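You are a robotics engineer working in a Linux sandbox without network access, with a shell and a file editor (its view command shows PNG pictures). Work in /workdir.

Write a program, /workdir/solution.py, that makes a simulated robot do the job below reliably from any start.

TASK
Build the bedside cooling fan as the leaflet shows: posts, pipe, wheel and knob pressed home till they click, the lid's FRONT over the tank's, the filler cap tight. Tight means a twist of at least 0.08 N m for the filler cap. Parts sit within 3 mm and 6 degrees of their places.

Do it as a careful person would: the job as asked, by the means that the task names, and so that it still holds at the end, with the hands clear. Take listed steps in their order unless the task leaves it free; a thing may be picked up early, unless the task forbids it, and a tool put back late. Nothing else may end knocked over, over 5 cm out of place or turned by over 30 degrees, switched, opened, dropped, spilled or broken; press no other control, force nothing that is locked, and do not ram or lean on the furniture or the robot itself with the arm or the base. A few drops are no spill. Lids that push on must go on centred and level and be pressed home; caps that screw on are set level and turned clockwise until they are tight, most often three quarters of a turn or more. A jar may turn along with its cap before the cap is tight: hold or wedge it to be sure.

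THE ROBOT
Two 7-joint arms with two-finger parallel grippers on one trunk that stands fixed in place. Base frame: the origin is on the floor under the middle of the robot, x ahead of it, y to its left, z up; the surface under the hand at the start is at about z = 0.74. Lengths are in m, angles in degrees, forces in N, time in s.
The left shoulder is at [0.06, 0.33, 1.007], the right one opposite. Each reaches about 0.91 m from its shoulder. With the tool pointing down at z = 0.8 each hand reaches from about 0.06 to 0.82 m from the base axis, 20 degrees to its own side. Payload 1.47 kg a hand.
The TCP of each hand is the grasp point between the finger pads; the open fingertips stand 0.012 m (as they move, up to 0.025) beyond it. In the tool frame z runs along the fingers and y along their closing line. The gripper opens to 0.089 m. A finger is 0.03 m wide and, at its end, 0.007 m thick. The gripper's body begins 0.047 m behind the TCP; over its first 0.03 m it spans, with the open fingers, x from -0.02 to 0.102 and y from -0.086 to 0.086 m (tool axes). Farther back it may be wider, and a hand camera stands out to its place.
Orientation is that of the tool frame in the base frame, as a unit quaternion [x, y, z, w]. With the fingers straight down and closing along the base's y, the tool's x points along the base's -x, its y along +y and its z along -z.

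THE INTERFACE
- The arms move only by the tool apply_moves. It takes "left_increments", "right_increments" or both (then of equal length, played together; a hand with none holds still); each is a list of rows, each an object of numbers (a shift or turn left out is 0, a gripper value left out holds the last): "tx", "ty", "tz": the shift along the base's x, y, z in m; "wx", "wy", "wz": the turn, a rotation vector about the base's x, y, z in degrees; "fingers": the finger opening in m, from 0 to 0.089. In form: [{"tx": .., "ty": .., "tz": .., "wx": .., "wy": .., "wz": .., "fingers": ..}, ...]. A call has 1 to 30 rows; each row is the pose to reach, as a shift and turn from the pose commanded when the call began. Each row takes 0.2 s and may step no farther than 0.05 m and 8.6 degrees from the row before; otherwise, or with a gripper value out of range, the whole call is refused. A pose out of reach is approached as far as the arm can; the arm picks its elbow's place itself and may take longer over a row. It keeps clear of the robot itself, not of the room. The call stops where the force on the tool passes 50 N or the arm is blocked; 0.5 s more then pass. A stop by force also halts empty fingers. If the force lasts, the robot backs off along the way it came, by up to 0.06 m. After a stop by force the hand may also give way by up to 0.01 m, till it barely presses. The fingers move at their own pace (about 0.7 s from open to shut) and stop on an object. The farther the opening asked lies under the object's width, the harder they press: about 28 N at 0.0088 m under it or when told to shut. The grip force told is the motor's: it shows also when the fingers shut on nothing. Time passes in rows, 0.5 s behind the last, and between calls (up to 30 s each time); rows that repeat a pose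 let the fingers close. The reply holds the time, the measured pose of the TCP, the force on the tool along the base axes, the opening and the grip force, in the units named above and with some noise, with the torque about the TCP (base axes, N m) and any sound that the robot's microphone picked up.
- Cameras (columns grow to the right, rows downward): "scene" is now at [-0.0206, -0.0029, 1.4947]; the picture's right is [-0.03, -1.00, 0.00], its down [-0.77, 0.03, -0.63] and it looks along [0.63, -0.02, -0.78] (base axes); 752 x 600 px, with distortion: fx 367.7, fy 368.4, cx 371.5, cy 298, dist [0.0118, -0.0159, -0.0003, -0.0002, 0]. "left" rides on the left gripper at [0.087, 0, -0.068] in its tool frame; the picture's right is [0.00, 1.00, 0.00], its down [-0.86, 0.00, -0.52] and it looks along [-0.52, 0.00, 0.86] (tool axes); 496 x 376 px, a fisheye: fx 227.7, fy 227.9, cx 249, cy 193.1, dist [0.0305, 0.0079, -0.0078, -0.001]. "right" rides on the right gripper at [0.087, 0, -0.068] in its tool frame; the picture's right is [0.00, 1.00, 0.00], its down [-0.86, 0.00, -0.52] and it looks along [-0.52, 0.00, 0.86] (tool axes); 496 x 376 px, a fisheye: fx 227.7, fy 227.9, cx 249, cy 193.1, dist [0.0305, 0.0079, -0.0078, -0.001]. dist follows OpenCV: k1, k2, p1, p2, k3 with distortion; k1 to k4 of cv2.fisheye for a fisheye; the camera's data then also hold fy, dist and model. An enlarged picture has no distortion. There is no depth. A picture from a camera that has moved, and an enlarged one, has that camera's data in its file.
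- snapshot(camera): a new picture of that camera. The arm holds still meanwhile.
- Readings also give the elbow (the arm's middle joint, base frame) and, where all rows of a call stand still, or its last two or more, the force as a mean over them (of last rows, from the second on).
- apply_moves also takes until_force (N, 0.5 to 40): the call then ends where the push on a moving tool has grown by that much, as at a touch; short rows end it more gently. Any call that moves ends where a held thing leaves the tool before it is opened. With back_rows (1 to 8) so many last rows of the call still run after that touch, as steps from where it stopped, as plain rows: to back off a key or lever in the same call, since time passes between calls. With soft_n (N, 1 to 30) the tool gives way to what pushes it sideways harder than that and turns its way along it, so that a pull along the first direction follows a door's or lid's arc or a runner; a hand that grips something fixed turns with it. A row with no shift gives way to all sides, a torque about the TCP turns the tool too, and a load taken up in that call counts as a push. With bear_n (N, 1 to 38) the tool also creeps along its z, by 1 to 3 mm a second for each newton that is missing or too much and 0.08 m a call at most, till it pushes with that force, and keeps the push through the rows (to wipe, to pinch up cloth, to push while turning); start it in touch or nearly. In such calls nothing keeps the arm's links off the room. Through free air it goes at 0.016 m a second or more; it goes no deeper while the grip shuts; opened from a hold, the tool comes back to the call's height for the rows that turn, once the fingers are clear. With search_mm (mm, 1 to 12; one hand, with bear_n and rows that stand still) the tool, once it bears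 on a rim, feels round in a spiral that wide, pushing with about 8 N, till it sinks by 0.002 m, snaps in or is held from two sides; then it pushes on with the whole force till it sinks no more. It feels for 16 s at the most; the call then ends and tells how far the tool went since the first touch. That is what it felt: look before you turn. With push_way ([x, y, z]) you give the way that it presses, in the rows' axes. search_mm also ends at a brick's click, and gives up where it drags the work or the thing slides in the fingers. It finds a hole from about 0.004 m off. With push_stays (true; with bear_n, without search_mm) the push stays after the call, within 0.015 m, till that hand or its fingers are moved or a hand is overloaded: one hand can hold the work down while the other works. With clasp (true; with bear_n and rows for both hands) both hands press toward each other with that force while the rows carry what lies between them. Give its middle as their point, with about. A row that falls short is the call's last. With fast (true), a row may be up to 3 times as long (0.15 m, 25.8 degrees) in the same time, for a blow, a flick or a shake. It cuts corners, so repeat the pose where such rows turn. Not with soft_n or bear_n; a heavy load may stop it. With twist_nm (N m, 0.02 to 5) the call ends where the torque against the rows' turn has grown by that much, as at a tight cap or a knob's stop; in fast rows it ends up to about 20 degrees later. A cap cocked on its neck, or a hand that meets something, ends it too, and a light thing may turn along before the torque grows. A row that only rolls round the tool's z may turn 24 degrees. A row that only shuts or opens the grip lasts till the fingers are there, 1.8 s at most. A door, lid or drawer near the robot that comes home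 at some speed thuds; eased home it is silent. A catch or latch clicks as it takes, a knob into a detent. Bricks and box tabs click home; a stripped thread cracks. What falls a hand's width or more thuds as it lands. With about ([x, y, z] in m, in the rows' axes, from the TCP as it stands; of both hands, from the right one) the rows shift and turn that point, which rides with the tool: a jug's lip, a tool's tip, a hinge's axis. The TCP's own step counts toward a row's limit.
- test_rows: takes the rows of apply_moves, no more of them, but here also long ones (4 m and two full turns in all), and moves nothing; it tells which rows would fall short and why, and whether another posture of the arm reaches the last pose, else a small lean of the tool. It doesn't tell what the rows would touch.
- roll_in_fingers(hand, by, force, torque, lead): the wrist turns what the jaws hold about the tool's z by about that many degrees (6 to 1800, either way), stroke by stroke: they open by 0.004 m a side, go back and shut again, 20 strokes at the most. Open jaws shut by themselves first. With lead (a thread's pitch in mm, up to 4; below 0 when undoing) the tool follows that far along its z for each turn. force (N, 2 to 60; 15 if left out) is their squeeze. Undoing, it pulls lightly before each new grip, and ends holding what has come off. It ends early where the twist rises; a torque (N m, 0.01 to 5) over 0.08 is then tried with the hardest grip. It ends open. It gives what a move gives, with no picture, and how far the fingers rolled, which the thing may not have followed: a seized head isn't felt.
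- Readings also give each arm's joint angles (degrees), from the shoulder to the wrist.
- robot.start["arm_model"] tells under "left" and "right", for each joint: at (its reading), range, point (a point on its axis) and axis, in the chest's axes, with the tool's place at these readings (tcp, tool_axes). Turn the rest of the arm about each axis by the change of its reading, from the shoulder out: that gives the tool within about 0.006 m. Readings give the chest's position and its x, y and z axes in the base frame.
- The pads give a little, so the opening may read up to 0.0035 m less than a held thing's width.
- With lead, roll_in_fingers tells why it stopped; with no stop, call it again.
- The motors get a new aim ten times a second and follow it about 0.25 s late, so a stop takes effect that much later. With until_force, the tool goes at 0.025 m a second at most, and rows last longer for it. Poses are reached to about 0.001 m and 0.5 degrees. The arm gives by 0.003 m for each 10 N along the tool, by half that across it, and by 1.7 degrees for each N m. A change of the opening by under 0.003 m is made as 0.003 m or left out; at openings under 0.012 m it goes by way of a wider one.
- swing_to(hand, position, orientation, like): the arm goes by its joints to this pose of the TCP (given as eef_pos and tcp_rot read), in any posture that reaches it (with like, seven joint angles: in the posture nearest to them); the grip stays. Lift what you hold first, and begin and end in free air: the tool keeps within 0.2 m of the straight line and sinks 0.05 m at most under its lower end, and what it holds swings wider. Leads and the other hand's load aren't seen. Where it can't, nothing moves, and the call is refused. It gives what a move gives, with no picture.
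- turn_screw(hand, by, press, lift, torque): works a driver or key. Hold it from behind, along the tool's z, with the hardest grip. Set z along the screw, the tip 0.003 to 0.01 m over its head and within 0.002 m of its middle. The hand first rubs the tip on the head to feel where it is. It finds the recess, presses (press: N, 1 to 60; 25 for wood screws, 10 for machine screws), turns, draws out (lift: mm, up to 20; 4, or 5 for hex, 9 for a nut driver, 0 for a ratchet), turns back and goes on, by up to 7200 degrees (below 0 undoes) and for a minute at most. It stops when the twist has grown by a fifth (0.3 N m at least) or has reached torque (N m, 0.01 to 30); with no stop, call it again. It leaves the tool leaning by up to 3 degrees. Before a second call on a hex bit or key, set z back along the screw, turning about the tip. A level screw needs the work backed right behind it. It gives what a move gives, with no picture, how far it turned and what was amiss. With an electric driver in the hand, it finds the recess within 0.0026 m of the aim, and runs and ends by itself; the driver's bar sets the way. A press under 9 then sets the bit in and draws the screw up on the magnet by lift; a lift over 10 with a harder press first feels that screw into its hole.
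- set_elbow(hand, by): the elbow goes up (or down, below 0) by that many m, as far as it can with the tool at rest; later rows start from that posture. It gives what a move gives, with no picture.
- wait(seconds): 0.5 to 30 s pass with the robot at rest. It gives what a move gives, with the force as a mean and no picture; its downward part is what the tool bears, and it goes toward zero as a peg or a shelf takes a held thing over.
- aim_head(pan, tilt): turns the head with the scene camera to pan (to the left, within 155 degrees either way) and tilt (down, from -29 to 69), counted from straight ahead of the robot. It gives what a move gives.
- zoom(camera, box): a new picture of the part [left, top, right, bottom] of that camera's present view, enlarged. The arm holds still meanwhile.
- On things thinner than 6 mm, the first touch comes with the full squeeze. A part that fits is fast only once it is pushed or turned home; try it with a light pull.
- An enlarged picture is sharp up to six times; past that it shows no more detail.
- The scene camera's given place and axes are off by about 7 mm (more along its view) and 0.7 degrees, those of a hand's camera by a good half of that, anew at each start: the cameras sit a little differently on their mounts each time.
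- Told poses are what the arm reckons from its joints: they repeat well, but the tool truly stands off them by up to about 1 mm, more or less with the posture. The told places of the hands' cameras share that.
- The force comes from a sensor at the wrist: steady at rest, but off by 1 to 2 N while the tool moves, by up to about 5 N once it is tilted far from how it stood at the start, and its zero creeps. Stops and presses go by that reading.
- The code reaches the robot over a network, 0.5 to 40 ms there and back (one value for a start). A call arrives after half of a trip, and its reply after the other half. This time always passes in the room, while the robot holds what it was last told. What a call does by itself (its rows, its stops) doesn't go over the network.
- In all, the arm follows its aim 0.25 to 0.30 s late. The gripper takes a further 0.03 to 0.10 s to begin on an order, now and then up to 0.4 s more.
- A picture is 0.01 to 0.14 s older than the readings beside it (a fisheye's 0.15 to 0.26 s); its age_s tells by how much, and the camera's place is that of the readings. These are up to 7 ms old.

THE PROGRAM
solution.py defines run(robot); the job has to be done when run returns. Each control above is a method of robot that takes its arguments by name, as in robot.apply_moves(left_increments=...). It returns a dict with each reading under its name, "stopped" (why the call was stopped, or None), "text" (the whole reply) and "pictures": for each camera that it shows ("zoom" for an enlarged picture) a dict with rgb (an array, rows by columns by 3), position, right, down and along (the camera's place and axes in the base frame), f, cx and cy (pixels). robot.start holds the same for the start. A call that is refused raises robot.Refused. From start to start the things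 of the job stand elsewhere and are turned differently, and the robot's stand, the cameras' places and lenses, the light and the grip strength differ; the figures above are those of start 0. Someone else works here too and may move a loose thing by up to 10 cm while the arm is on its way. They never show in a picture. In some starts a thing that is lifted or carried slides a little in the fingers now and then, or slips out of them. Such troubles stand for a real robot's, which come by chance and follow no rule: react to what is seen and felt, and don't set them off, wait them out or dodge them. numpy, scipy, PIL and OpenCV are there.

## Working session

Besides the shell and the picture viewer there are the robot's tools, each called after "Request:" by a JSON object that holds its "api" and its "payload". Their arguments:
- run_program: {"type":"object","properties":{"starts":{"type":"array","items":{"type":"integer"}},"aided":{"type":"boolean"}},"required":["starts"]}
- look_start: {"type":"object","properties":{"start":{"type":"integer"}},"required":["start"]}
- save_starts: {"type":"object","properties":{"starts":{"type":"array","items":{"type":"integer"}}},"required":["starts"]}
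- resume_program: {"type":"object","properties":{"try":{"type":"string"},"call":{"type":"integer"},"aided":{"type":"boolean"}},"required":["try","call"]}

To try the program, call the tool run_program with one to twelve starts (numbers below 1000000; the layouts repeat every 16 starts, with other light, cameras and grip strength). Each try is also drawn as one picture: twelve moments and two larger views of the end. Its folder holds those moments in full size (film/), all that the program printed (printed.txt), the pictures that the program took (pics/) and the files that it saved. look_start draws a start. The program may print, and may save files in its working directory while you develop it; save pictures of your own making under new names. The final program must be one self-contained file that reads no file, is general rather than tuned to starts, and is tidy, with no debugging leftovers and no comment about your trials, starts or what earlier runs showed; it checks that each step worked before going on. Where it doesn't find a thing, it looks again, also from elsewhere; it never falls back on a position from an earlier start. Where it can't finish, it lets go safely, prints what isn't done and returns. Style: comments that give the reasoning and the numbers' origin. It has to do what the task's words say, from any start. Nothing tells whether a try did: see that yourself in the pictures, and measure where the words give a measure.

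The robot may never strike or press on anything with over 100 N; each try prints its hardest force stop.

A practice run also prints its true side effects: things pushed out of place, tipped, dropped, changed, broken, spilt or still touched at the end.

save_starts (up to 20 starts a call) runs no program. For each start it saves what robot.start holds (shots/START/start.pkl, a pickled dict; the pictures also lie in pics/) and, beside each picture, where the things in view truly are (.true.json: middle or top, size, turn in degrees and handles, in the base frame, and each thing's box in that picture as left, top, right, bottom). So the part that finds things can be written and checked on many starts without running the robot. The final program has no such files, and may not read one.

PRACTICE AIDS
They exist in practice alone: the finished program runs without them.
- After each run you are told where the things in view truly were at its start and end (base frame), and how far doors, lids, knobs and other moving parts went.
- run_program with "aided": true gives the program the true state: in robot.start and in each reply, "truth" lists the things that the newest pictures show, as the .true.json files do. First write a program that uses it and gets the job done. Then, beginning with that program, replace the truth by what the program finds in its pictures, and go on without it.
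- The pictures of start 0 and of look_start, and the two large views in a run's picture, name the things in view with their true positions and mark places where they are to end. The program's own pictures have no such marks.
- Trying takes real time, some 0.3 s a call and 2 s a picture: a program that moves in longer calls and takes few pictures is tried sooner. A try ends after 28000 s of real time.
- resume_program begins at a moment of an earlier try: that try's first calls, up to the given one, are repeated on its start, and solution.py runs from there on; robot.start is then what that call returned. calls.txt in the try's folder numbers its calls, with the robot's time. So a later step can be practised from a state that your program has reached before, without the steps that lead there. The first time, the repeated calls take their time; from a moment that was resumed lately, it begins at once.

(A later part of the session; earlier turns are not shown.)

```bash
cd /workdir && ls && wc -l src/* && cat build.sh
```

```text
__pycache__
build.sh
dev
pics
runs
shots
solution.py
src
src_018
start0
tmp
tools
   111 src/a_head.py
   177 src/b_shapes.py
    88 src/c_parts.py
   263 src/d_view.py
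   112 src/e_survey.py
   302 src/f_arm.py
   160 src/g_plan.py
   332 src/h_bench.py
   514 src/i_job.py
    87 src/z_dev.py
  2146 total
#!/bin/bash
# build.sh [dev [extra python]] | resume RUN STEP [extra] : concatenates src -> solution.py
cd /workdir
if [ "$1" = dev ]; then cat src/[a-z]_*.py > solution.py; echo "$2" >> solution.py
elif [ "$1" = resume ]; then cat src/[a-z]_*.py > solution.py; f=runs/$2/state$(printf %02d $3).txt; echo "_STATE=$(cat $f)" >> solution.py; echo "$4" >> solution.py; head -c 16 $f; echo
else cat src/[a-y]_*.py | grep -v 'DEV(' > solution.py; fi
python3 -m py_compile solution.py && wc -l solution.py
```

```bash
cd /workdir && cat src/a_head.py src/b_shapes.py src/c_parts.py
```

```text
"""Builds the bedside cooling fan as its leaflet shows.

The scene camera finds all things roughly. Each hand's camera is calibrated on the tank and
then measures a part just before it is taken, again in the fingers over its seat, and once
more where it was left. All three are fits of small solid models to the edges in a picture.
The same models tell the planner which grips and paths are free.

Lengths are in m and angles in degrees, except in the models, which are given in mm.
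"""
import itertools
from contextlib import suppress
from dataclasses import dataclass, replace
from functools import cache, cached_property

import cv2
import numpy as np
from scipy.optimize import least_squares
from scipy.spatial import ConvexHull
from scipy.spatial.transform import Rotation

MM = 0.001
TABLE = 0.74
X, Y, Z = np.eye(3)


class Trouble(Exception):
    """A step did not go as planned. The caller lets go, looks again and tries anew."""


class OutOfReach(Trouble):
    """A trouble that drawing the tank nearer may cure."""


# ---------------------------------------------------------------------------------------------
# Poses (4 x 4 matrices)
# ---------------------------------------------------------------------------------------------

def norm(v):
    return np.linalg.norm(v, axis=-1)


def unit(v):
    return v / (norm(v)[..., None] + 1e-12)


def wrap(angle, period=360):
    return (angle + period / 2) % period - period / 2


def heading(v):
    return np.degrees(np.arctan2(v[..., 1], v[..., 0]))


def angle_between(a, b):
    return np.degrees(np.arccos(np.clip((unit(a) * unit(b)).sum(-1), -1, 1)))


def shift(x=0.0, y=0.0, z=0.0):
    pose = np.eye(4)
    pose[:3, 3] = x, y, z
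    return pose


def turn(vector):
    """The turn by a rotation vector in degrees."""
    pose = np.eye(4)
    pose[:3, :3] = cv2.Rodrigues(np.radians(np.asarray(vector, float)))[0]
    return pose


def turn_between(start, end):
    """The rotation vector (base axes, degrees) that takes one orientation to the other."""
    return Rotation.from_matrix(end[:3, :3] @ start[:3, :3].T).as_rotvec(degrees=True)


def moved(pose, by=(0, 0, 0), spin=(0, 0, 0), about=None):
    """The pose turned about a point (its origin if none is given), then shifted; base axes."""
    about = pose[:3, 3] if about is None else about
    return shift(*(about + by)) @ turn(spin) @ shift(*-about) @ pose


def inverse(pose):
    return np.linalg.inv(pose)


def carry(pose, points):
    return points @ pose[:3, :3].T + pose[:3, 3]


def upright(x, y, z=TABLE, yaw=0.0):
    return shift(x, y, z) @ turn(yaw * Z)


def yaw_of(pose):
    return heading(pose[:3, 0])


def tilt_of(pose):
    return angle_between(pose[:3, 2], Z)


def spread(reach, step):
    """Evenly spaced values from -reach to reach, with 0 among them."""
    count = int(reach / step + 1e-6)
    return np.arange(-count, count + 1) * step


def lattice(xs, ys, zs=(0.0,)):
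    return np.stack(np.meshgrid(xs, ys, zs, indexing="ij"), -1).reshape(-1, 3).astype(float)


# ---------------------------------------------------------------------------------------------
# Solid models
# ---------------------------------------------------------------------------------------------

@dataclass
class Solid:
    """A block, or a drum with its axis along z, which may have a bore of some radius."""
    centre: np.ndarray
    half: np.ndarray
    is_drum: bool
    colour: str
    edged: bool
    bore: float = 0


def block(xs, ys, zs, colour=None, edged=True):
    """Each extent is a (from, to) pair or a half width about 0, in mm."""
    low, high = np.array([(-e, e) if np.isscalar(e) else sorted(e) for e in (xs, ys, zs)]).T * MM
    return Solid((low + high) / 2, (high - low) / 2, False, colour, edged)


def drum(radius, zs, colour=None, at=(0, 0), edged=True, bore=0):
    half = np.array([radius, radius, (zs[1] - zs[0]) / 2])
    return Solid(np.array([*at, np.mean(zs)]) * MM, half * MM, True, colour, edged, bore * MM)


def line(start, end):
    """Points along an edge with its direction: rows of six numbers. The ends are in mm."""
    start, end = np.array(start, float), np.array(end, float)
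    count = int(np.clip(norm(end - start) / 2, 6, 16))
    share = (np.arange(count)[:, None] + 1) / (count + 1)
    return np.c_[(start + share * (end - start)) * MM, np.tile(unit(end - start), (count, 1))]


def frame(half_x, half_y, z, at=(0, 0)):
    corners = [(at[0] + i * half_x, at[1] + j * half_y, z)
               for i, j in ((1, 1), (-1, 1), (-1, -1), (1, -1))]
    return np.vstack([line(corners[k - 1], corners[k]) for k in range(4)])


def circle(radius, z, at=(0, 0)):
    a = np.linspace(0, 2 * np.pi, int(np.clip(4 * radius, 12, 48)), endpoint=False)
    points = np.c_[at[0] + radius * np.cos(a), at[1] + radius * np.sin(a), np.full(len(a), z)]
    return np.c_[points * MM, -np.sin(a), np.cos(a), 0 * a]


class Shape:
    """Solids in a thing's own frame (origin under its middle), and further edges drawn on it."""

    def __init__(self, solids, marks=()):
        self.solids = solids
        self.centres = np.array([s.centre for s in solids])
        self.halves = np.array([s.half for s in solids])
        self.drums = np.array([s.is_drum for s in solids])
        self.bores = np.array([s.bore for s in solids])
        low, high = (self.centres - self.halves).min(0), (self.centres + self.halves).max(0)
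        self.corners = lattice(*zip(low, high))
        self.middle, self.size = (low + high) / 2, high - low
        self.height, self.radius = high[2], norm(self.size) / 2
        self.flip = shift(*self.middle) @ turn(180 * X) @ shift(*-self.middle)  # end for end
        edges = [np.zeros((0, 6)), *marks]
        for solid in (s for s in solids if s.edged):
            (x, y, z), (a, b, c) = solid.centre / MM, solid.half / MM
            for level in (z - c, z + c):
                edges.append(circle(a, level, (x, y)) if solid.is_drum
                             else frame(a, b, level, (x, y)))
                if solid.bore:
                    edges.append(circle(solid.bore / MM, level, (x, y)))
            if not solid.is_drum:
                edges += [line((x + i, y + j, z - c), (x + i, y + j, z + c))
                          for i in (-a, a) for j in (-b, b)]
        self.edges = np.vstack(edges)

    def edges_from(self, eye):
        """All edges, with the outlines that the drums have for this eye (own frame)."""
        edges = [self.edges]
        for solid in (s for s in self.solids if s.is_drum and s.edged):
            to_eye, radius = (eye - solid.centre)[:2], solid.half[0]
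            if norm(to_eye) > 1.5 * radius:
                for side in (-1, 1):
                    a = np.radians(heading(to_eye)) + side * np.arccos(radius / norm(to_eye))
                    mid = solid.centre + radius * np.array([np.cos(a), np.sin(a), 0])
                    edges.append(line((mid - solid.half * Z) / MM, (mid + solid.half * Z) / MM))
        return np.vstack(edges)

    def entries(self, eye, rays, grow=0.0):
        """For each ray and solid, how many ray lengths from the eye it enters (inf: never)."""
        origin, half = eye - self.centres, np.maximum(self.halves + grow, 1e-5)
        rays = np.where(abs(rays) < 1e-9, 1e-9, rays)[:, None]
        first, second = (-half - origin) / rays, (half - origin) / rays
        enter, leave = np.minimum(first, second).max(-1), np.maximum(first, second).min(-1)
        a = (rays[..., :2] ** 2).sum(-1)
        b = (rays[..., :2] * origin[:, :2]).sum(-1)

        def crossings(radius):
            root = np.sqrt(np.maximum(b ** 2 - a * ((origin[:, :2] ** 2).sum(-1) - radius ** 2), 0))
            return (-b - root) / a, (-b + root) / a

        first, second = crossings(half[:, 0])
        enter = np.where(self.drums, np.maximum(enter, first), enter)
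        leave = np.where(self.drums, np.minimum(leave, second), leave)
        if self.bores.any():
            first, second = crossings((self.bores - grow) * (self.bores > 0))
            enter = np.where((first < enter) & (enter < second), second, enter)
        return np.where((enter < leave) & (enter > 0), enter, np.inf)

    def distance(self, points):
        """How far each point (own frame) is from the surface; below 0 inside."""
        offset = points[:, None] - self.centres
        out = abs(offset) - self.halves
        out[:, self.drums, 0] = norm(offset[:, self.drums, :2]) - self.halves[self.drums, 0]
        out[:, self.drums, 1] = -1
        return (norm(np.maximum(out, 0)) + np.minimum(out.max(-1), 0)).min(-1)


@dataclass(frozen=True, eq=False)
class Thing:
    """A shape at a pose. Its load (what stands in it) is posed in its frame and moves with it."""
    name: str
    shape: Shape
    pose: np.ndarray
    load: tuple = ()

    def at(self, pose):
        return replace(self, pose=pose)

    def flipped(self):
        return self.at(self.pose @ self.shape.flip)

    @cached_property
    def pieces(self):
        return [replace(self, load=())] + [piece for part in self.load
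                                           for piece in part.at(self.pose @ part.pose).pieces]

    @cached_property
    def inward(self):
        return inverse(self.pose)

    @cached_property
    def corners(self):
        return np.vstack([carry(piece.pose, piece.shape.corners) for piece in self.pieces])

    @property
    def middle(self):
        return self.corners.mean(0)

    def entries(self, eye, rays, grow=0.0):
        return self.shape.entries(carry(self.inward, eye), rays @ self.pose[:3, :3], grow)


def pieces_of(things):
    return [piece for thing in things for piece in thing.pieces]


def first_hit(things, eye, rays, grow=0.0):
    """For each ray, how many ray lengths from the eye it meets one of the things."""
    depth, directions = np.full(len(rays), np.inf), unit(rays)
    for piece in pieces_of(things):
        way = carry(piece.pose, piece.shape.middle) - eye
        near = way @ way - (directions @ way) ** 2 < (piece.shape.radius + 2 * grow) ** 2
        if near.any():
            depth[near] = np.minimum(depth[near], piece.entries(eye, rays[near], grow).min(1))
    return depth


def gaps_to(things, points, radii, enough=0.05):
    """How far each ball is from the things; exact where that is under enough."""
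    flat, radii = points.reshape(-1, 3), np.broadcast_to(radii, points.shape[:-1]).ravel()
    distance = np.full(len(flat), np.inf)
    for piece in pieces_of(things):
        local = carry(piece.inward, flat)
        near = (abs(local - piece.shape.middle) - piece.shape.size / 2).max(1) < radii + enough
        if near.any():
            distance[near] = np.minimum(distance[near], piece.shape.distance(local[near]))
    return np.minimum(distance - radii, enough).reshape(points.shape[:-1])


# The kit's sizes, measured in calibrated pictures from several sides. FRONT is at -y.
CORNERS = ((1, 1), (-1, 1), (1, -1), (-1, -1))
RIM, SOCKET, CHANNEL = 40, 72, 57.5
RING_AT, ROD_AT, CUP_AT = (-24, 24), (26, 26), (0, -27)
SPINDLE_AT, NECK_AT = (42.5, -50), (49, 53)
LEAFLET_LEAN = 20

FLAT = ("pad", "panel", "grille")
RACKED = (*FLAT, "post")
REVERSIBLE = (*FLAT, "float")  # both ends are alike
OPEN_ENDS = {"basket": 1, "wheel": 1, "knob": -1, "cap": -1}  # hollow from the top (1) or the foot


def tank_shape():
    walls = [block(*sides[::order], (0, RIM), "blue", False)
             for s in (-1, 1) for sides in [(84, (66 * s, 84 * s))] for order in (1, -1)]
    bosses = [block((60 * i, 84 * i), (60 * j, 84 * j), (0, RIM), "blue", False)
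              for i, j in CORNERS]
    inside = [block(66, 66, (0, 8), edged=False), block(49, (46, 49), (0, 30), edged=False),
              block((46, 49), 49, (0, 30), edged=False),
              block((-49, -46), 49, (0, 30), edged=False),
              drum(24, (8, 42), "dark", CUP_AT), drum(20.5, (8, 16), None, RING_AT),
              drum(6, (8, 32), None, ROD_AT), drum(2.4, (32, 61), None, ROD_AT)]
    marks = [frame(84, 84, RIM), frame(84, 84, 4)]
    marks += [frame(8, 8, RIM, (SOCKET * i, SOCKET * j)) for i, j in CORNERS]
    return Shape(walls + bosses + inside, marks)


def post_shape():
    """A square bar on a tenon, with a groove 6 mm wide down each side that flares at the top."""
    marks = [line((*at, 18), (*at, 134)) for a in (-3, 3) for b in (-10, 10)
             for at in ((a, b), (b, a))]
    marks += [line((10 * i, 10 * j, 18), (10 * i, 10 * j, 134)) for i, j in CORNERS]
    marks += [frame(2, 2, 138, (7 * i, 7 * j))[1::2] for i, j in CORNERS]
    marks += [frame(5, 5, 138), frame(10, 10, 18)]
    return Shape([block(10, 10, (18, 134), "blue", False), block(7, 7, (0, 18), "blue", False),
                  block(9, 9, (134, 138), "blue", False)], marks)


SHAPES = {
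    "tank": tank_shape(),
    "basket": Shape([drum(17, (1, 36), "green", bore=15), drum(16, (0, 4), "green")]),
    "pump": Shape([drum(13.4, (0, 48), "dark"), drum(12, (48, 50), "dark"),
                   drum(4, (50, 60.5), "dark"), drum(3, (60, 62), "dark")], [circle(13.5, 30)]),
    "float": Shape([drum(13.8, (2.5, 19.5), "orange"), drum(11.2, (0, 22), "orange")],
                   [circle(4.5, 0), circle(4.5, 22)]),
    "motor": Shape([drum(20, (1, 36), "grey"), drum(18, (0, 38), "pale"),
                    drum(2.8, (38, 51.5), "pale"), drum(2, (51, 53), "pale")],
                   [circle(20, 10), circle(20, 27)]),
    "pipe": Shape([drum(8, (0, 17), "pale"), drum(6, (17, 79), "pale"),
                   drum(12, (79, 88), "pale"), drum(9, (87, 91), "pale")]),
    "wheel": Shape([drum(29, (2, 61), "grey", bore=22), drum(29, (61, 63), "pale", bore=22),
                    drum(29, (0, 2), "grey", bore=4)]),
    # Rounded edges make a pad look half a mm smaller all round than it is.
    "pad": Shape([block(47.6, 7.3, (0.5, 137.5), "straw")],
                 [frame(48.3, 7.8, z) for z in (23, 69, 115)]),
    "post": post_shape(),
    "panel": Shape([block(66, 2, (0, 119), "pale")]),
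    "grille": Shape([block(66, 2, (0, 119), "dark")]),
    "lid": Shape([block(86, 86, (0, 12), "pale"), block(40, 7, (31, 44), "dark"),
                  block((30, 40), 7, (12, 31), edged=False),
                  block((-40, -30), 7, (12, 31), edged=False),
                  drum(11.5, (12, 23), None, NECK_AT, False), drum(8.7, (23, 23.4), "dark", NECK_AT),
                  drum(3, (12, 25), None, SPINDLE_AT)], [circle(10, 13, SPINDLE_AT)]),
    "knob": Shape([drum(12, (0, 16), "red", bore=3.2), drum(10, (12, 18), "red")], [circle(4.5, 0)]),
    "cap": Shape([drum(16.4, (0, 16), "navy", bore=12.5), drum(15, (15, 18), "navy")]),
    "leaflet": Shape([block(211, 2, (0, 80), "pale", False), block(211, 2, (80, 312), None, False)],
                     [line((-211, -2, 0), (211, -2, 0))]
                     + [line((x, -2, 0), (x, -2, 80)) for x in (-211, 211)]),
    "pad rack": Shape([block(40, 63, (0, 28), edged=False)]),
    "panel rack": Shape([block(50, 68, (0, 28), edged=False)]),
    "post rack": Shape([block((-100, 150), 22, (0, 6), "straw"), block(90, 15, (6, 22), None, False),
                        drum(4, (6, 20), None, (125, 0), False)]),
}


def part(name, x=0.0, y=0.0, z=0.0, yaw=0.0, load=()):
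    """A thing of the kit at a place given in mm."""
    return Thing(name, SHAPES[name], upright(x * MM, y * MM, z * MM, yaw), tuple(load))


RACKS = (part("post rack", load=[part("post", x, 0, 8) for x in (75, 25, -25, -75)]),
         part("pad rack", load=[part("pad", 0, y, 6) for y in (-46, 0, 46)]),
         part("panel rack", load=[part("panel", 0, y, 6) for y in (57, 19, -19)]
              + [part("grille", 0, -57, 6)]))
```

```bash
cd /workdir && cat src/d_view.py src/e_survey.py
```

```text
# ---------------------------------------------------------------------------------------------
# Pictures, and fitting the models to them
# ---------------------------------------------------------------------------------------------

def ramp(value, zero, one):
    return np.clip((value - zero) / (one - zero), 0, 1)


def colour_maps(rgb):
    """How well each pixel (white-balanced, paper white = 1) matches each colour, 0 to 1."""
    hue, sat, value = cv2.split(cv2.cvtColor(rgb, cv2.COLOR_RGB2HSV))

    def near(centre, full, none):
        return ramp(abs(wrap(hue - centre)), none, full)

    grey = ramp(sat, 0.34, 0.2)
    return {
        "blue": near(205, 20, 40) * ramp(sat, 0.15, 0.3),
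        "navy": near(220, 12, 25) * ramp(sat, 0.4, 0.55),
        "green": near(135, 30, 50) * ramp(sat, 0.2, 0.35),
        "orange": near(24, 10, 18) * np.maximum(ramp(sat * value, 0.3, 0.45), ramp(sat, 0.6, 0.7)),
        "red": near(358, 8, 15) * ramp(sat, 0.4, 0.55),
        "straw": near(48, 14, 21) * ramp(sat, 0.3, 0.42),
        "wood": near(22, 8, 14) * ramp(sat, 0.2, 0.3),
        "grey": grey,
        "pale": grey * ramp(value, 0.3, 0.5),
        "dark": grey * ramp(value, 0.55, 0.4),
    }


def camera_pose(picture):
    pose = shift(*picture["position"])
    axes = np.array([picture["right"], picture["down"], picture["along"]]).T
    pose[:3, :3] = Rotation.from_matrix(axes).as_matrix()
    return pose


class View:
    """An enlarged (and so undistorted) picture with the pose of its camera."""
    DIRECTIONS = 12

    def __init__(self, picture, pose, white, in_front=()):
        self.rgb, self.pose, self.white, self.in_front = picture["rgb"], pose, white, in_front
        self.f, self.centre = picture["f"], np.array([picture["cx"], picture["cy"]])
        self.size = np.array(self.rgb.shape[1::-1])
        self.store = {}

    @property
    def eye(self):
        return self.pose[:3, 3]

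    def shrunk(self, factor):
        rgb = cv2.resize(self.rgb, None, fx=factor, fy=factor, interpolation=cv2.INTER_AREA)
        cx, cy = (self.centre + 0.5) * factor - 0.5
        return View(dict(rgb=rgb, f=self.f * factor, cx=cx, cy=cy), self.pose, self.white, self.in_front)

    def project(self, points):
        local = (points - self.eye) @ self.pose[:3, :3]
        return self.f * local[..., :2] / np.maximum(local[..., 2:], 0.01) + self.centre

    def rays(self, pixels):
        flat = (pixels - self.centre) / self.f
        return np.concatenate([flat, np.ones_like(flat[..., :1])], -1) @ self.pose[:3, :3].T

    def shows(self, pixels, border=3):
        return ((pixels >= border) & (pixels <= self.size - 1 - border)).all(-1)

    def pixels_per_mm(self, point):
        return self.f * MM / max((point - self.eye) @ self.pose[:3, 2], 0.05)

    def cached(self, key, make):
        if key not in self.store:
            self.store[key] = make()
        return self.store[key]

    def smooth(self, sigma):
        return self.cached(("smooth", sigma), lambda: cv2.GaussianBlur(
            (self.rgb / self.white).astype(np.float32), (0, 0), sigma))

    def colour(self, name):
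        return self.cached("colours", lambda: colour_maps(self.smooth(1.2)))[name]

    def edge_maps(self, slack):
        """Per direction of the normal: how clear an edge lies within slack pixels, 0 to 255."""
        def make():
            image = np.log(self.smooth(1.0) + 0.15)  # so that an edge in shade counts as well
            dx, dy = (cv2.Sobel(image, -1, i, 1 - i) / 8 for i in (1, 0))
            xx, xy, yy = ((a * b).sum(-1) for a, b in ((dx, dx), (dx, dy), (dy, dy)))
            usual = 3 * np.median(np.sqrt(xx + yy)) + 0.01
            disc = cv2.getStructuringElement(cv2.MORPH_ELLIPSE, (2 * slack + 1,) * 2)
            maps = []
            for a in np.arange(self.DIRECTIONS) * np.pi / self.DIRECTIONS:
                # The change across the edge less that along it: grain and corners cancel.
                across = (xx - yy) * float(np.cos(2 * a)) + 2 * xy * float(np.sin(2 * a))
                strength = np.sqrt(np.maximum(across, 0))
                clear = (255 * strength / (strength + usual)).astype(np.uint8)
                maps.append(cv2.GaussianBlur(cv2.dilate(clear, disc), (0, 0), 0.7 * slack))
            return np.array(maps)
        return self.cached(("edges", slack), make)

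    def read(self, image, pixels, layer=None):
        """The nearest pixels' values; 0 outside the picture."""
        col, row = np.moveaxis(np.clip(np.rint(pixels), 0, self.size - 1).astype(int), -1, 0)
        return (image[row, col] if layer is None else image[layer, row, col]) * self.shows(pixels)

    def total(self, image, points, shifts, layer=None):
        """Per shift of the points: the sum of the values there. In batches, to spare memory."""
        return np.hstack([self.read(image, self.project(points + batch[:, None]), layer).sum(1)
                          for batch in np.array_split(shifts, len(shifts) // 100 + 1)])

    def median(self, points):
        """The picture's middling colour at these points."""
        pixels = self.project(points)
        col, row = pixels[self.shows(pixels)].astype(int).T
        return np.median(self.rgb[row, col], axis=0)

    def visible_edges(self, thing, others):
        """Points on the edges that nothing hides, and the edges' normals in the picture."""
        edges = [(piece.pose, piece.shape.edges_from(carry(piece.inward, self.eye)))
                 for piece in thing.pieces]
        points = np.vstack([carry(pose, rows[:, :3]) for pose, rows in edges])
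        along = np.vstack([rows[:, 3:] @ pose[:3, :3].T for pose, rows in edges])
        rays, pixels = points - self.eye, self.project(points)
        along = self.project(points + along * MM) - pixels
        seen = (self.shows(pixels) & (norm(along) > 0.15 * self.pixels_per_mm(thing.middle))
                & (first_hit([thing], self.eye, rays, -0.2 * MM) > 1)
                & (first_hit([*others, *self.in_front], self.eye, rays, 0.5 * MM) > 1))
        return points[seen], unit(along[seen])[:, ::-1] * (1, -1)

    def visible_faces(self, thing, others):
        """Points on the thing's faces by colour, and points in a band just outside its outline."""
        band = 4 * MM
        pixels = self.project(thing.corners)
        margin = band / MM * self.pixels_per_mm(thing.middle)
        low = np.clip(pixels.min(0) - margin, 0, self.size)
        high = np.clip(pixels.max(0) + margin, 0, self.size)
        # An additive sequence covers the box evenly without lining up with thin faces.
        rays = self.rays(low + (high - low) * (np.arange(500)[:, None] * [0.754878, 0.56984] % 1))
        depths = np.hstack([piece.entries(self.eye, rays) for piece in thing.pieces])
        depth, wider = depths.min(1), first_hit([thing], self.eye, rays, band)
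        hidden = first_hit([*others, *self.in_front], self.eye, rays)
        colours = np.array([solid.colour or "" for piece in thing.pieces
                            for solid in piece.shape.solids])[depths.argmin(1)]
        faces = {}
        for colour in sorted(set(colours[depth < hidden]) - {""}):
            chosen = (depth < hidden) & (colours == colour)
            faces[colour] = self.eye + rays[chosen] * depth[chosen, None]
        around = np.isinf(depth) & np.isfinite(wider) & np.isinf(hidden)
        return faces, self.eye + rays[around] * wider[around, None]

    def likeness(self, thing, others, shifts, slack):
        """Per shift of the thing: how well its edges and how well its colours match, 0 to 1."""
        points, normals = self.visible_edges(thing, others)
        faces, around = self.visible_faces(thing, others)
        if len(points) < 8 or not faces:
            return np.zeros((2, len(shifts)))
        layer = np.rint(heading(normals) / 180 * self.DIRECTIONS).astype(int) % self.DIRECTIONS
        slack = int(np.clip(round(slack / MM * self.pixels_per_mm(thing.middle)), 1, 4))
        edges = self.total(self.edge_maps(slack), points, shifts, layer) / (255 * len(points))
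        colours = (sum(self.total(self.colour(name), face, shifts) for name, face in faces.items())
                   / sum(map(len, faces.values())))
        if len(around):
            main = self.colour(max(faces, key=lambda name: len(faces[name])))
            colours = colours * (1 - 0.7 * self.total(main, around, shifts) / len(around))
        return np.array([edges, colours])

    def nearest_edges(self, pixels, normals, reach):
        """Along each normal: the offset (pixels) of the likeliest edge, and how clear it is."""
        offsets = spread(reach + 1.5, 0.5)
        lines = pixels[:, None] + normals[:, None] * offsets[:, None]
        profile = 0
        for aside in (-2, -1, 0, 1, 2):
            at = (lines + aside * normals[:, None, ::-1] * (1, -1)).astype(np.float32)
            profile = profile + cv2.remap(self.smooth(0.8), at, None, cv2.INTER_CUBIC,
                                          borderMode=cv2.BORDER_REPLICATE) / 5
        slope = norm(profile[:, 2:] - profile[:, :-2])
        before, here, after = slope[:, :-2], slope[:, 1:-1], slope[:, 2:]
        offsets = offsets[2:-2]
        merit = np.sqrt(here) * np.exp(-(offsets / reach) ** 2) * (here >= before) * (here > after)
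        best = np.arange(len(pixels)), merit.argmax(1)
        bend = np.minimum(before[best] - 2 * here[best] + after[best], -1e-9)
        clear = (merit[best] > 0) * ramp(here[best], 0.01, 0.05)
        return np.where(clear, offsets[best[1]] + (before[best] - after[best]) / bend / 4, 0), clear


def search(views, thing, others, poses, shifts, slack):
    """The best of these poses of the thing under these shifts, with its likeness (0 to 1)."""
    best = (-1, None)
    for pose in poses:
        merit = np.mean([view.likeness(thing.at(pose), others, shifts, slack) for view in views],
                        axis=(0, 1))
        if merit.max() > best[0]:
            best = merit.max(), moved(pose, shifts[merit.argmax()])
    return best


def fit(views, thing, others, pose, freedom, axes, reaches=(2.5, 1.5, 0.8, 0.6)):
    """Draws the model's edges onto those of the pictures, beginning at this pose.

    freedom: how far the thing's own pose may be off, as three shifts (mm) along and three turns
    (degrees) about the axes. In what the pictures leave open, the thing keeps its own pose.
    reaches: how far from the model an edge is looked for in each round, in mm.
    """
    rotation, pivot = axes[:3, :3], axes[:3, 3]
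    scale = np.array(freedom) * ([MM] * 3 + [np.pi / 180] * 3)
    state = np.r_[(carry(pose @ thing.inward, pivot) - pivot) @ rotation,
                  np.radians(turn_between(thing.pose, pose)) @ rotation] / scale
    for reach in reaches:
        slopes, gaps, widths, trusts = [], [], [], []
        for view in views:
            points, normals = view.visible_edges(thing.at(pose), others)
            if len(points) < 8:
                continue
            pixels = view.project(points)
            sharpness = view.pixels_per_mm(points.mean(0))
            width = max(reach * sharpness, 2)
            gap, clear = view.nearest_edges(pixels, normals, width)
            motions = [*rotation.T[:, None], *np.cross(rotation.T[:, None], points - pivot)]
            slope = [((view.project(points + 1e-5 * m) - pixels) * normals).sum(1) / 1e-5
                     for m in motions]
            slopes.append(np.transpose(slope) * scale)
            gaps.append(gap)
            widths.append(np.full(len(gap), width / 3))
            # Neighbouring points err alike, so each counts as if good to 1.5 pixels and 0.7 mm.
            trusts.append(clear / (1.5 ** 2 + (0.7 * sharpness) ** 2))
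        if not slopes:
            break
        slope, gap, width = np.vstack(slopes), np.hstack(gaps), np.hstack(widths)
        step = np.zeros(6)
        for softness in (3, 2, 1, 1):
            weight = np.hstack(trusts) / (1 + ((gap - slope @ step) / (softness * width)) ** 2) ** 2
            step = np.linalg.solve((slope.T * weight) @ slope + np.eye(6),
                                   (slope.T * weight) @ gap - state)
        state += step
        change = state * scale
        pose = moved(thing.pose, rotation @ change[:3], np.degrees(rotation @ change[3:]), pivot)
    return pose


def locate(views, thing, others, reach, freedom, axes=None, spins=((0, 0, 0),)):
    """Finds the thing near its pose: within reach (mm along the axes), under one of the spins.

    Returns the thing as found and its likeness.
    """
    axes = shift(*thing.middle) if axes is None else axes
    rotation, pivot = axes[:3, :3], axes[:3, 3]
    step = max(max(reach) / 8, 1)
    shifts = lattice(*(spread(r, step) for r in reach)) * MM @ rotation.T
    poses = [moved(thing.pose, spin=rotation @ spin, about=pivot) for spin in spins]
    pose = search(views, thing, others, poses, shifts, 0.7 * step * MM)[1]
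    pose = fit(views, thing, others, pose, freedom, axes)
    return thing.at(pose), likeness_of(views, thing.at(pose), others)


def matches(views, thing, others):
    """How well the thing's edges and how well its colours match the views."""
    return np.mean([view.likeness(thing, others, np.zeros((1, 3)), MM)[:, 0] for view in views], 0)


def likeness_of(views, thing, others):
    return matches(views, thing, others).mean()


# ---------------------------------------------------------------------------------------------
# Finding things on the table
# ---------------------------------------------------------------------------------------------

def stitch(pictures):
    """Enlarged pictures of a camera at rest differ only in scale and offset: joins them."""
    f = min(p["f"] for p in pictures)
    starts = np.array([np.array([-p["cx"], -p["cy"]]) * f / p["f"] for p in pictures])
    sizes = np.array([np.array(p["rgb"].shape[1::-1]) * f / p["f"] for p in pictures])
    low = starts.min(0)
    width, height = ((starts + sizes).max(0) - low).astype(int)
    rgb = np.zeros((height, width, 3), np.uint8)
    for picture, start in zip(pictures, starts):
        cv2.warpAffine(picture["rgb"], np.c_[np.eye(2) * f / picture["f"], start - low],
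                       (width, height), rgb, borderMode=cv2.BORDER_TRANSPARENT)
    return {**pictures[0], "rgb": rgb, "f": f, "cx": -low[0], "cy": -low[1]}


class Table:
    """The table's top: the hull of the large patches of wood in a view."""

    def __init__(self, view):
        step = 0.005
        grid = lattice(np.arange(0.2, 1.1, step), spread(0.8, step))
        grid = grid.reshape(-1, len(spread(0.8, step)), 3) + TABLE * Z
        wood = (view.read(view.colour("wood"), view.project(grid)) > 0.5).astype(np.uint8)
        wood = cv2.morphologyEx(wood, cv2.MORPH_CLOSE, np.ones((3, 3)))
        # The legs are of the same wood, but under 0.1 m wide on the top's level.
        wood = cv2.morphologyEx(wood, cv2.MORPH_OPEN, np.ones((3, 25)))
        _, labels, stats, _ = cv2.connectedComponentsWithStats(wood)
        areas = stats[1:, cv2.CC_STAT_AREA]
        top = np.isin(labels, 1 + np.flatnonzero(areas > 0.08 * areas.max()))
        self.sides = ConvexHull(grid[top][:, :2]).equations.copy()
        # The board's front face shows too; it adds up to 0.03 m on the robot's side.
        self.sides[:, 2] += 0.03 * np.maximum(-self.sides[:, 0], 0)

    def margin(self, points):
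        """How far inside the edge each point lies."""
        return -(points[..., :2] @ self.sides[:, :2].T + self.sides[:, 2]).max(-1)


def standing(thing):
    """The poses (over the base's origin) in which the thing can stand, a few degrees apart."""
    if thing.name == "leaflet":  # it faces the robot and leans back on its stand
        return [upright(0, 0, yaw=yaw - 90) @ turn(-LEAFLET_LEAN * X) for yaw in spread(30, 3)]
    if thing.shape.drums[0]:
        return [upright(0, 0)]
    return [upright(0, 0, yaw=yaw) for yaw in range(0, 360, 6)]


def lying(thing):
    """The poses in which the thing lies on its side."""
    shape = thing.shape
    # The pipe rests on its thick head and its thinner socket, and so slopes by 3 degrees.
    slope, height = (3, 10 * MM) if thing.name == "pipe" else (0, shape.size[1] / 2)
    return [upright(0, 0, TABLE + height, yaw) @ turn((90 - slope) * X) @ shift(*-shape.middle)
            for yaw in range(0, 360, 8)]


def rests_of(thing):
    """The families of poses in which the thing may be found, the likeliest first."""
    if thing.name in RACKED:
        return [lying(thing)] + ([standing(thing)[:30]] if thing.name in FLAT else [])
    return [standing(thing)] + ([lying(thing)] if thing.shape.drums[0] else [])


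def main_colour(thing):
    """The colour of most of the thing's surface, and the middle of that part (own frame)."""
    areas, sums = {}, {}
    for piece in thing.at(np.eye(4)).pieces:
        for solid in (s for s in piece.shape.solids if s.colour):
            area = solid.half @ np.roll(solid.half, 1)
            areas[solid.colour] = areas.get(solid.colour, 0) + area
            sums[solid.colour] = sums.get(solid.colour, 0) + area * carry(piece.pose, solid.centre)
    colour = max(areas, key=areas.get)
    return colour, sums[colour] / areas[colour]


def find(view, thing, others, rests, table, base=None):
    """Looks for the thing wherever the view shows its colour. Returns likeness and pose.

    With a base (one of the others), it is looked for only on top of that.
    """
    colour, anchor = main_colour(thing)
    size = min(norm(np.ptp(thing.at(rests[0]).corners, axis=0)), 0.2)
    step, middle = np.clip(size / 25, 2 * MM, 7 * MM), carry(rests[0], anchor)
    xs, ys = np.arange(0.25, 1.1, step), spread(0.75, step)
    spots = lattice(xs, ys, [middle[2]])
    coloured = view.read(view.colour(colour), view.project(spots)) * (table.margin(spots) > -0.03)
    if base:
        coloured *= (abs(carry(base.inward, spots)) < base.shape.size / 2)[:, :2].all(1)
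    some = coloured > 0
    behind = first_hit(others, view.eye, spots[some] - view.eye, 2 * MM)
    coloured[some] *= behind > 1 if base else np.isinf(behind)
    coloured = cv2.GaussianBlur(coloured.reshape(len(xs), -1), (0, 0), size / step / 7)
    count, labels = cv2.connectedComponents(
        (coloured > max(0.08, 0.3 * coloured.max())).astype(np.uint8))
    patches = [coloured * (labels == label) for label in range(1, count)]
    rough = []
    for patch in sorted(patches, key=np.max, reverse=True)[:6]:
        near = spots[patch.ravel() > 0.6 * patch.max()]
        for rest in rests:
            pose = moved(rest, (near.mean(0) - carry(rest, anchor)) * (1, 1, 0))
            rough.append(search([view], thing, others, [pose], near - near.mean(0), step / 2))
    best = (0.0, thing.pose)
    for _, pose in sorted(rough, key=lambda found: -found[0])[:8]:
        pose = fit([view], thing.at(pose), others, pose, (5, 5, 2, 0.3, 0.3, 3),
                   shift(*thing.at(pose).middle), (5, 3, 2, 2))
        best = max(best, (likeness_of([view], thing.at(pose), others), pose), key=lambda f: f[0])
    return best
```

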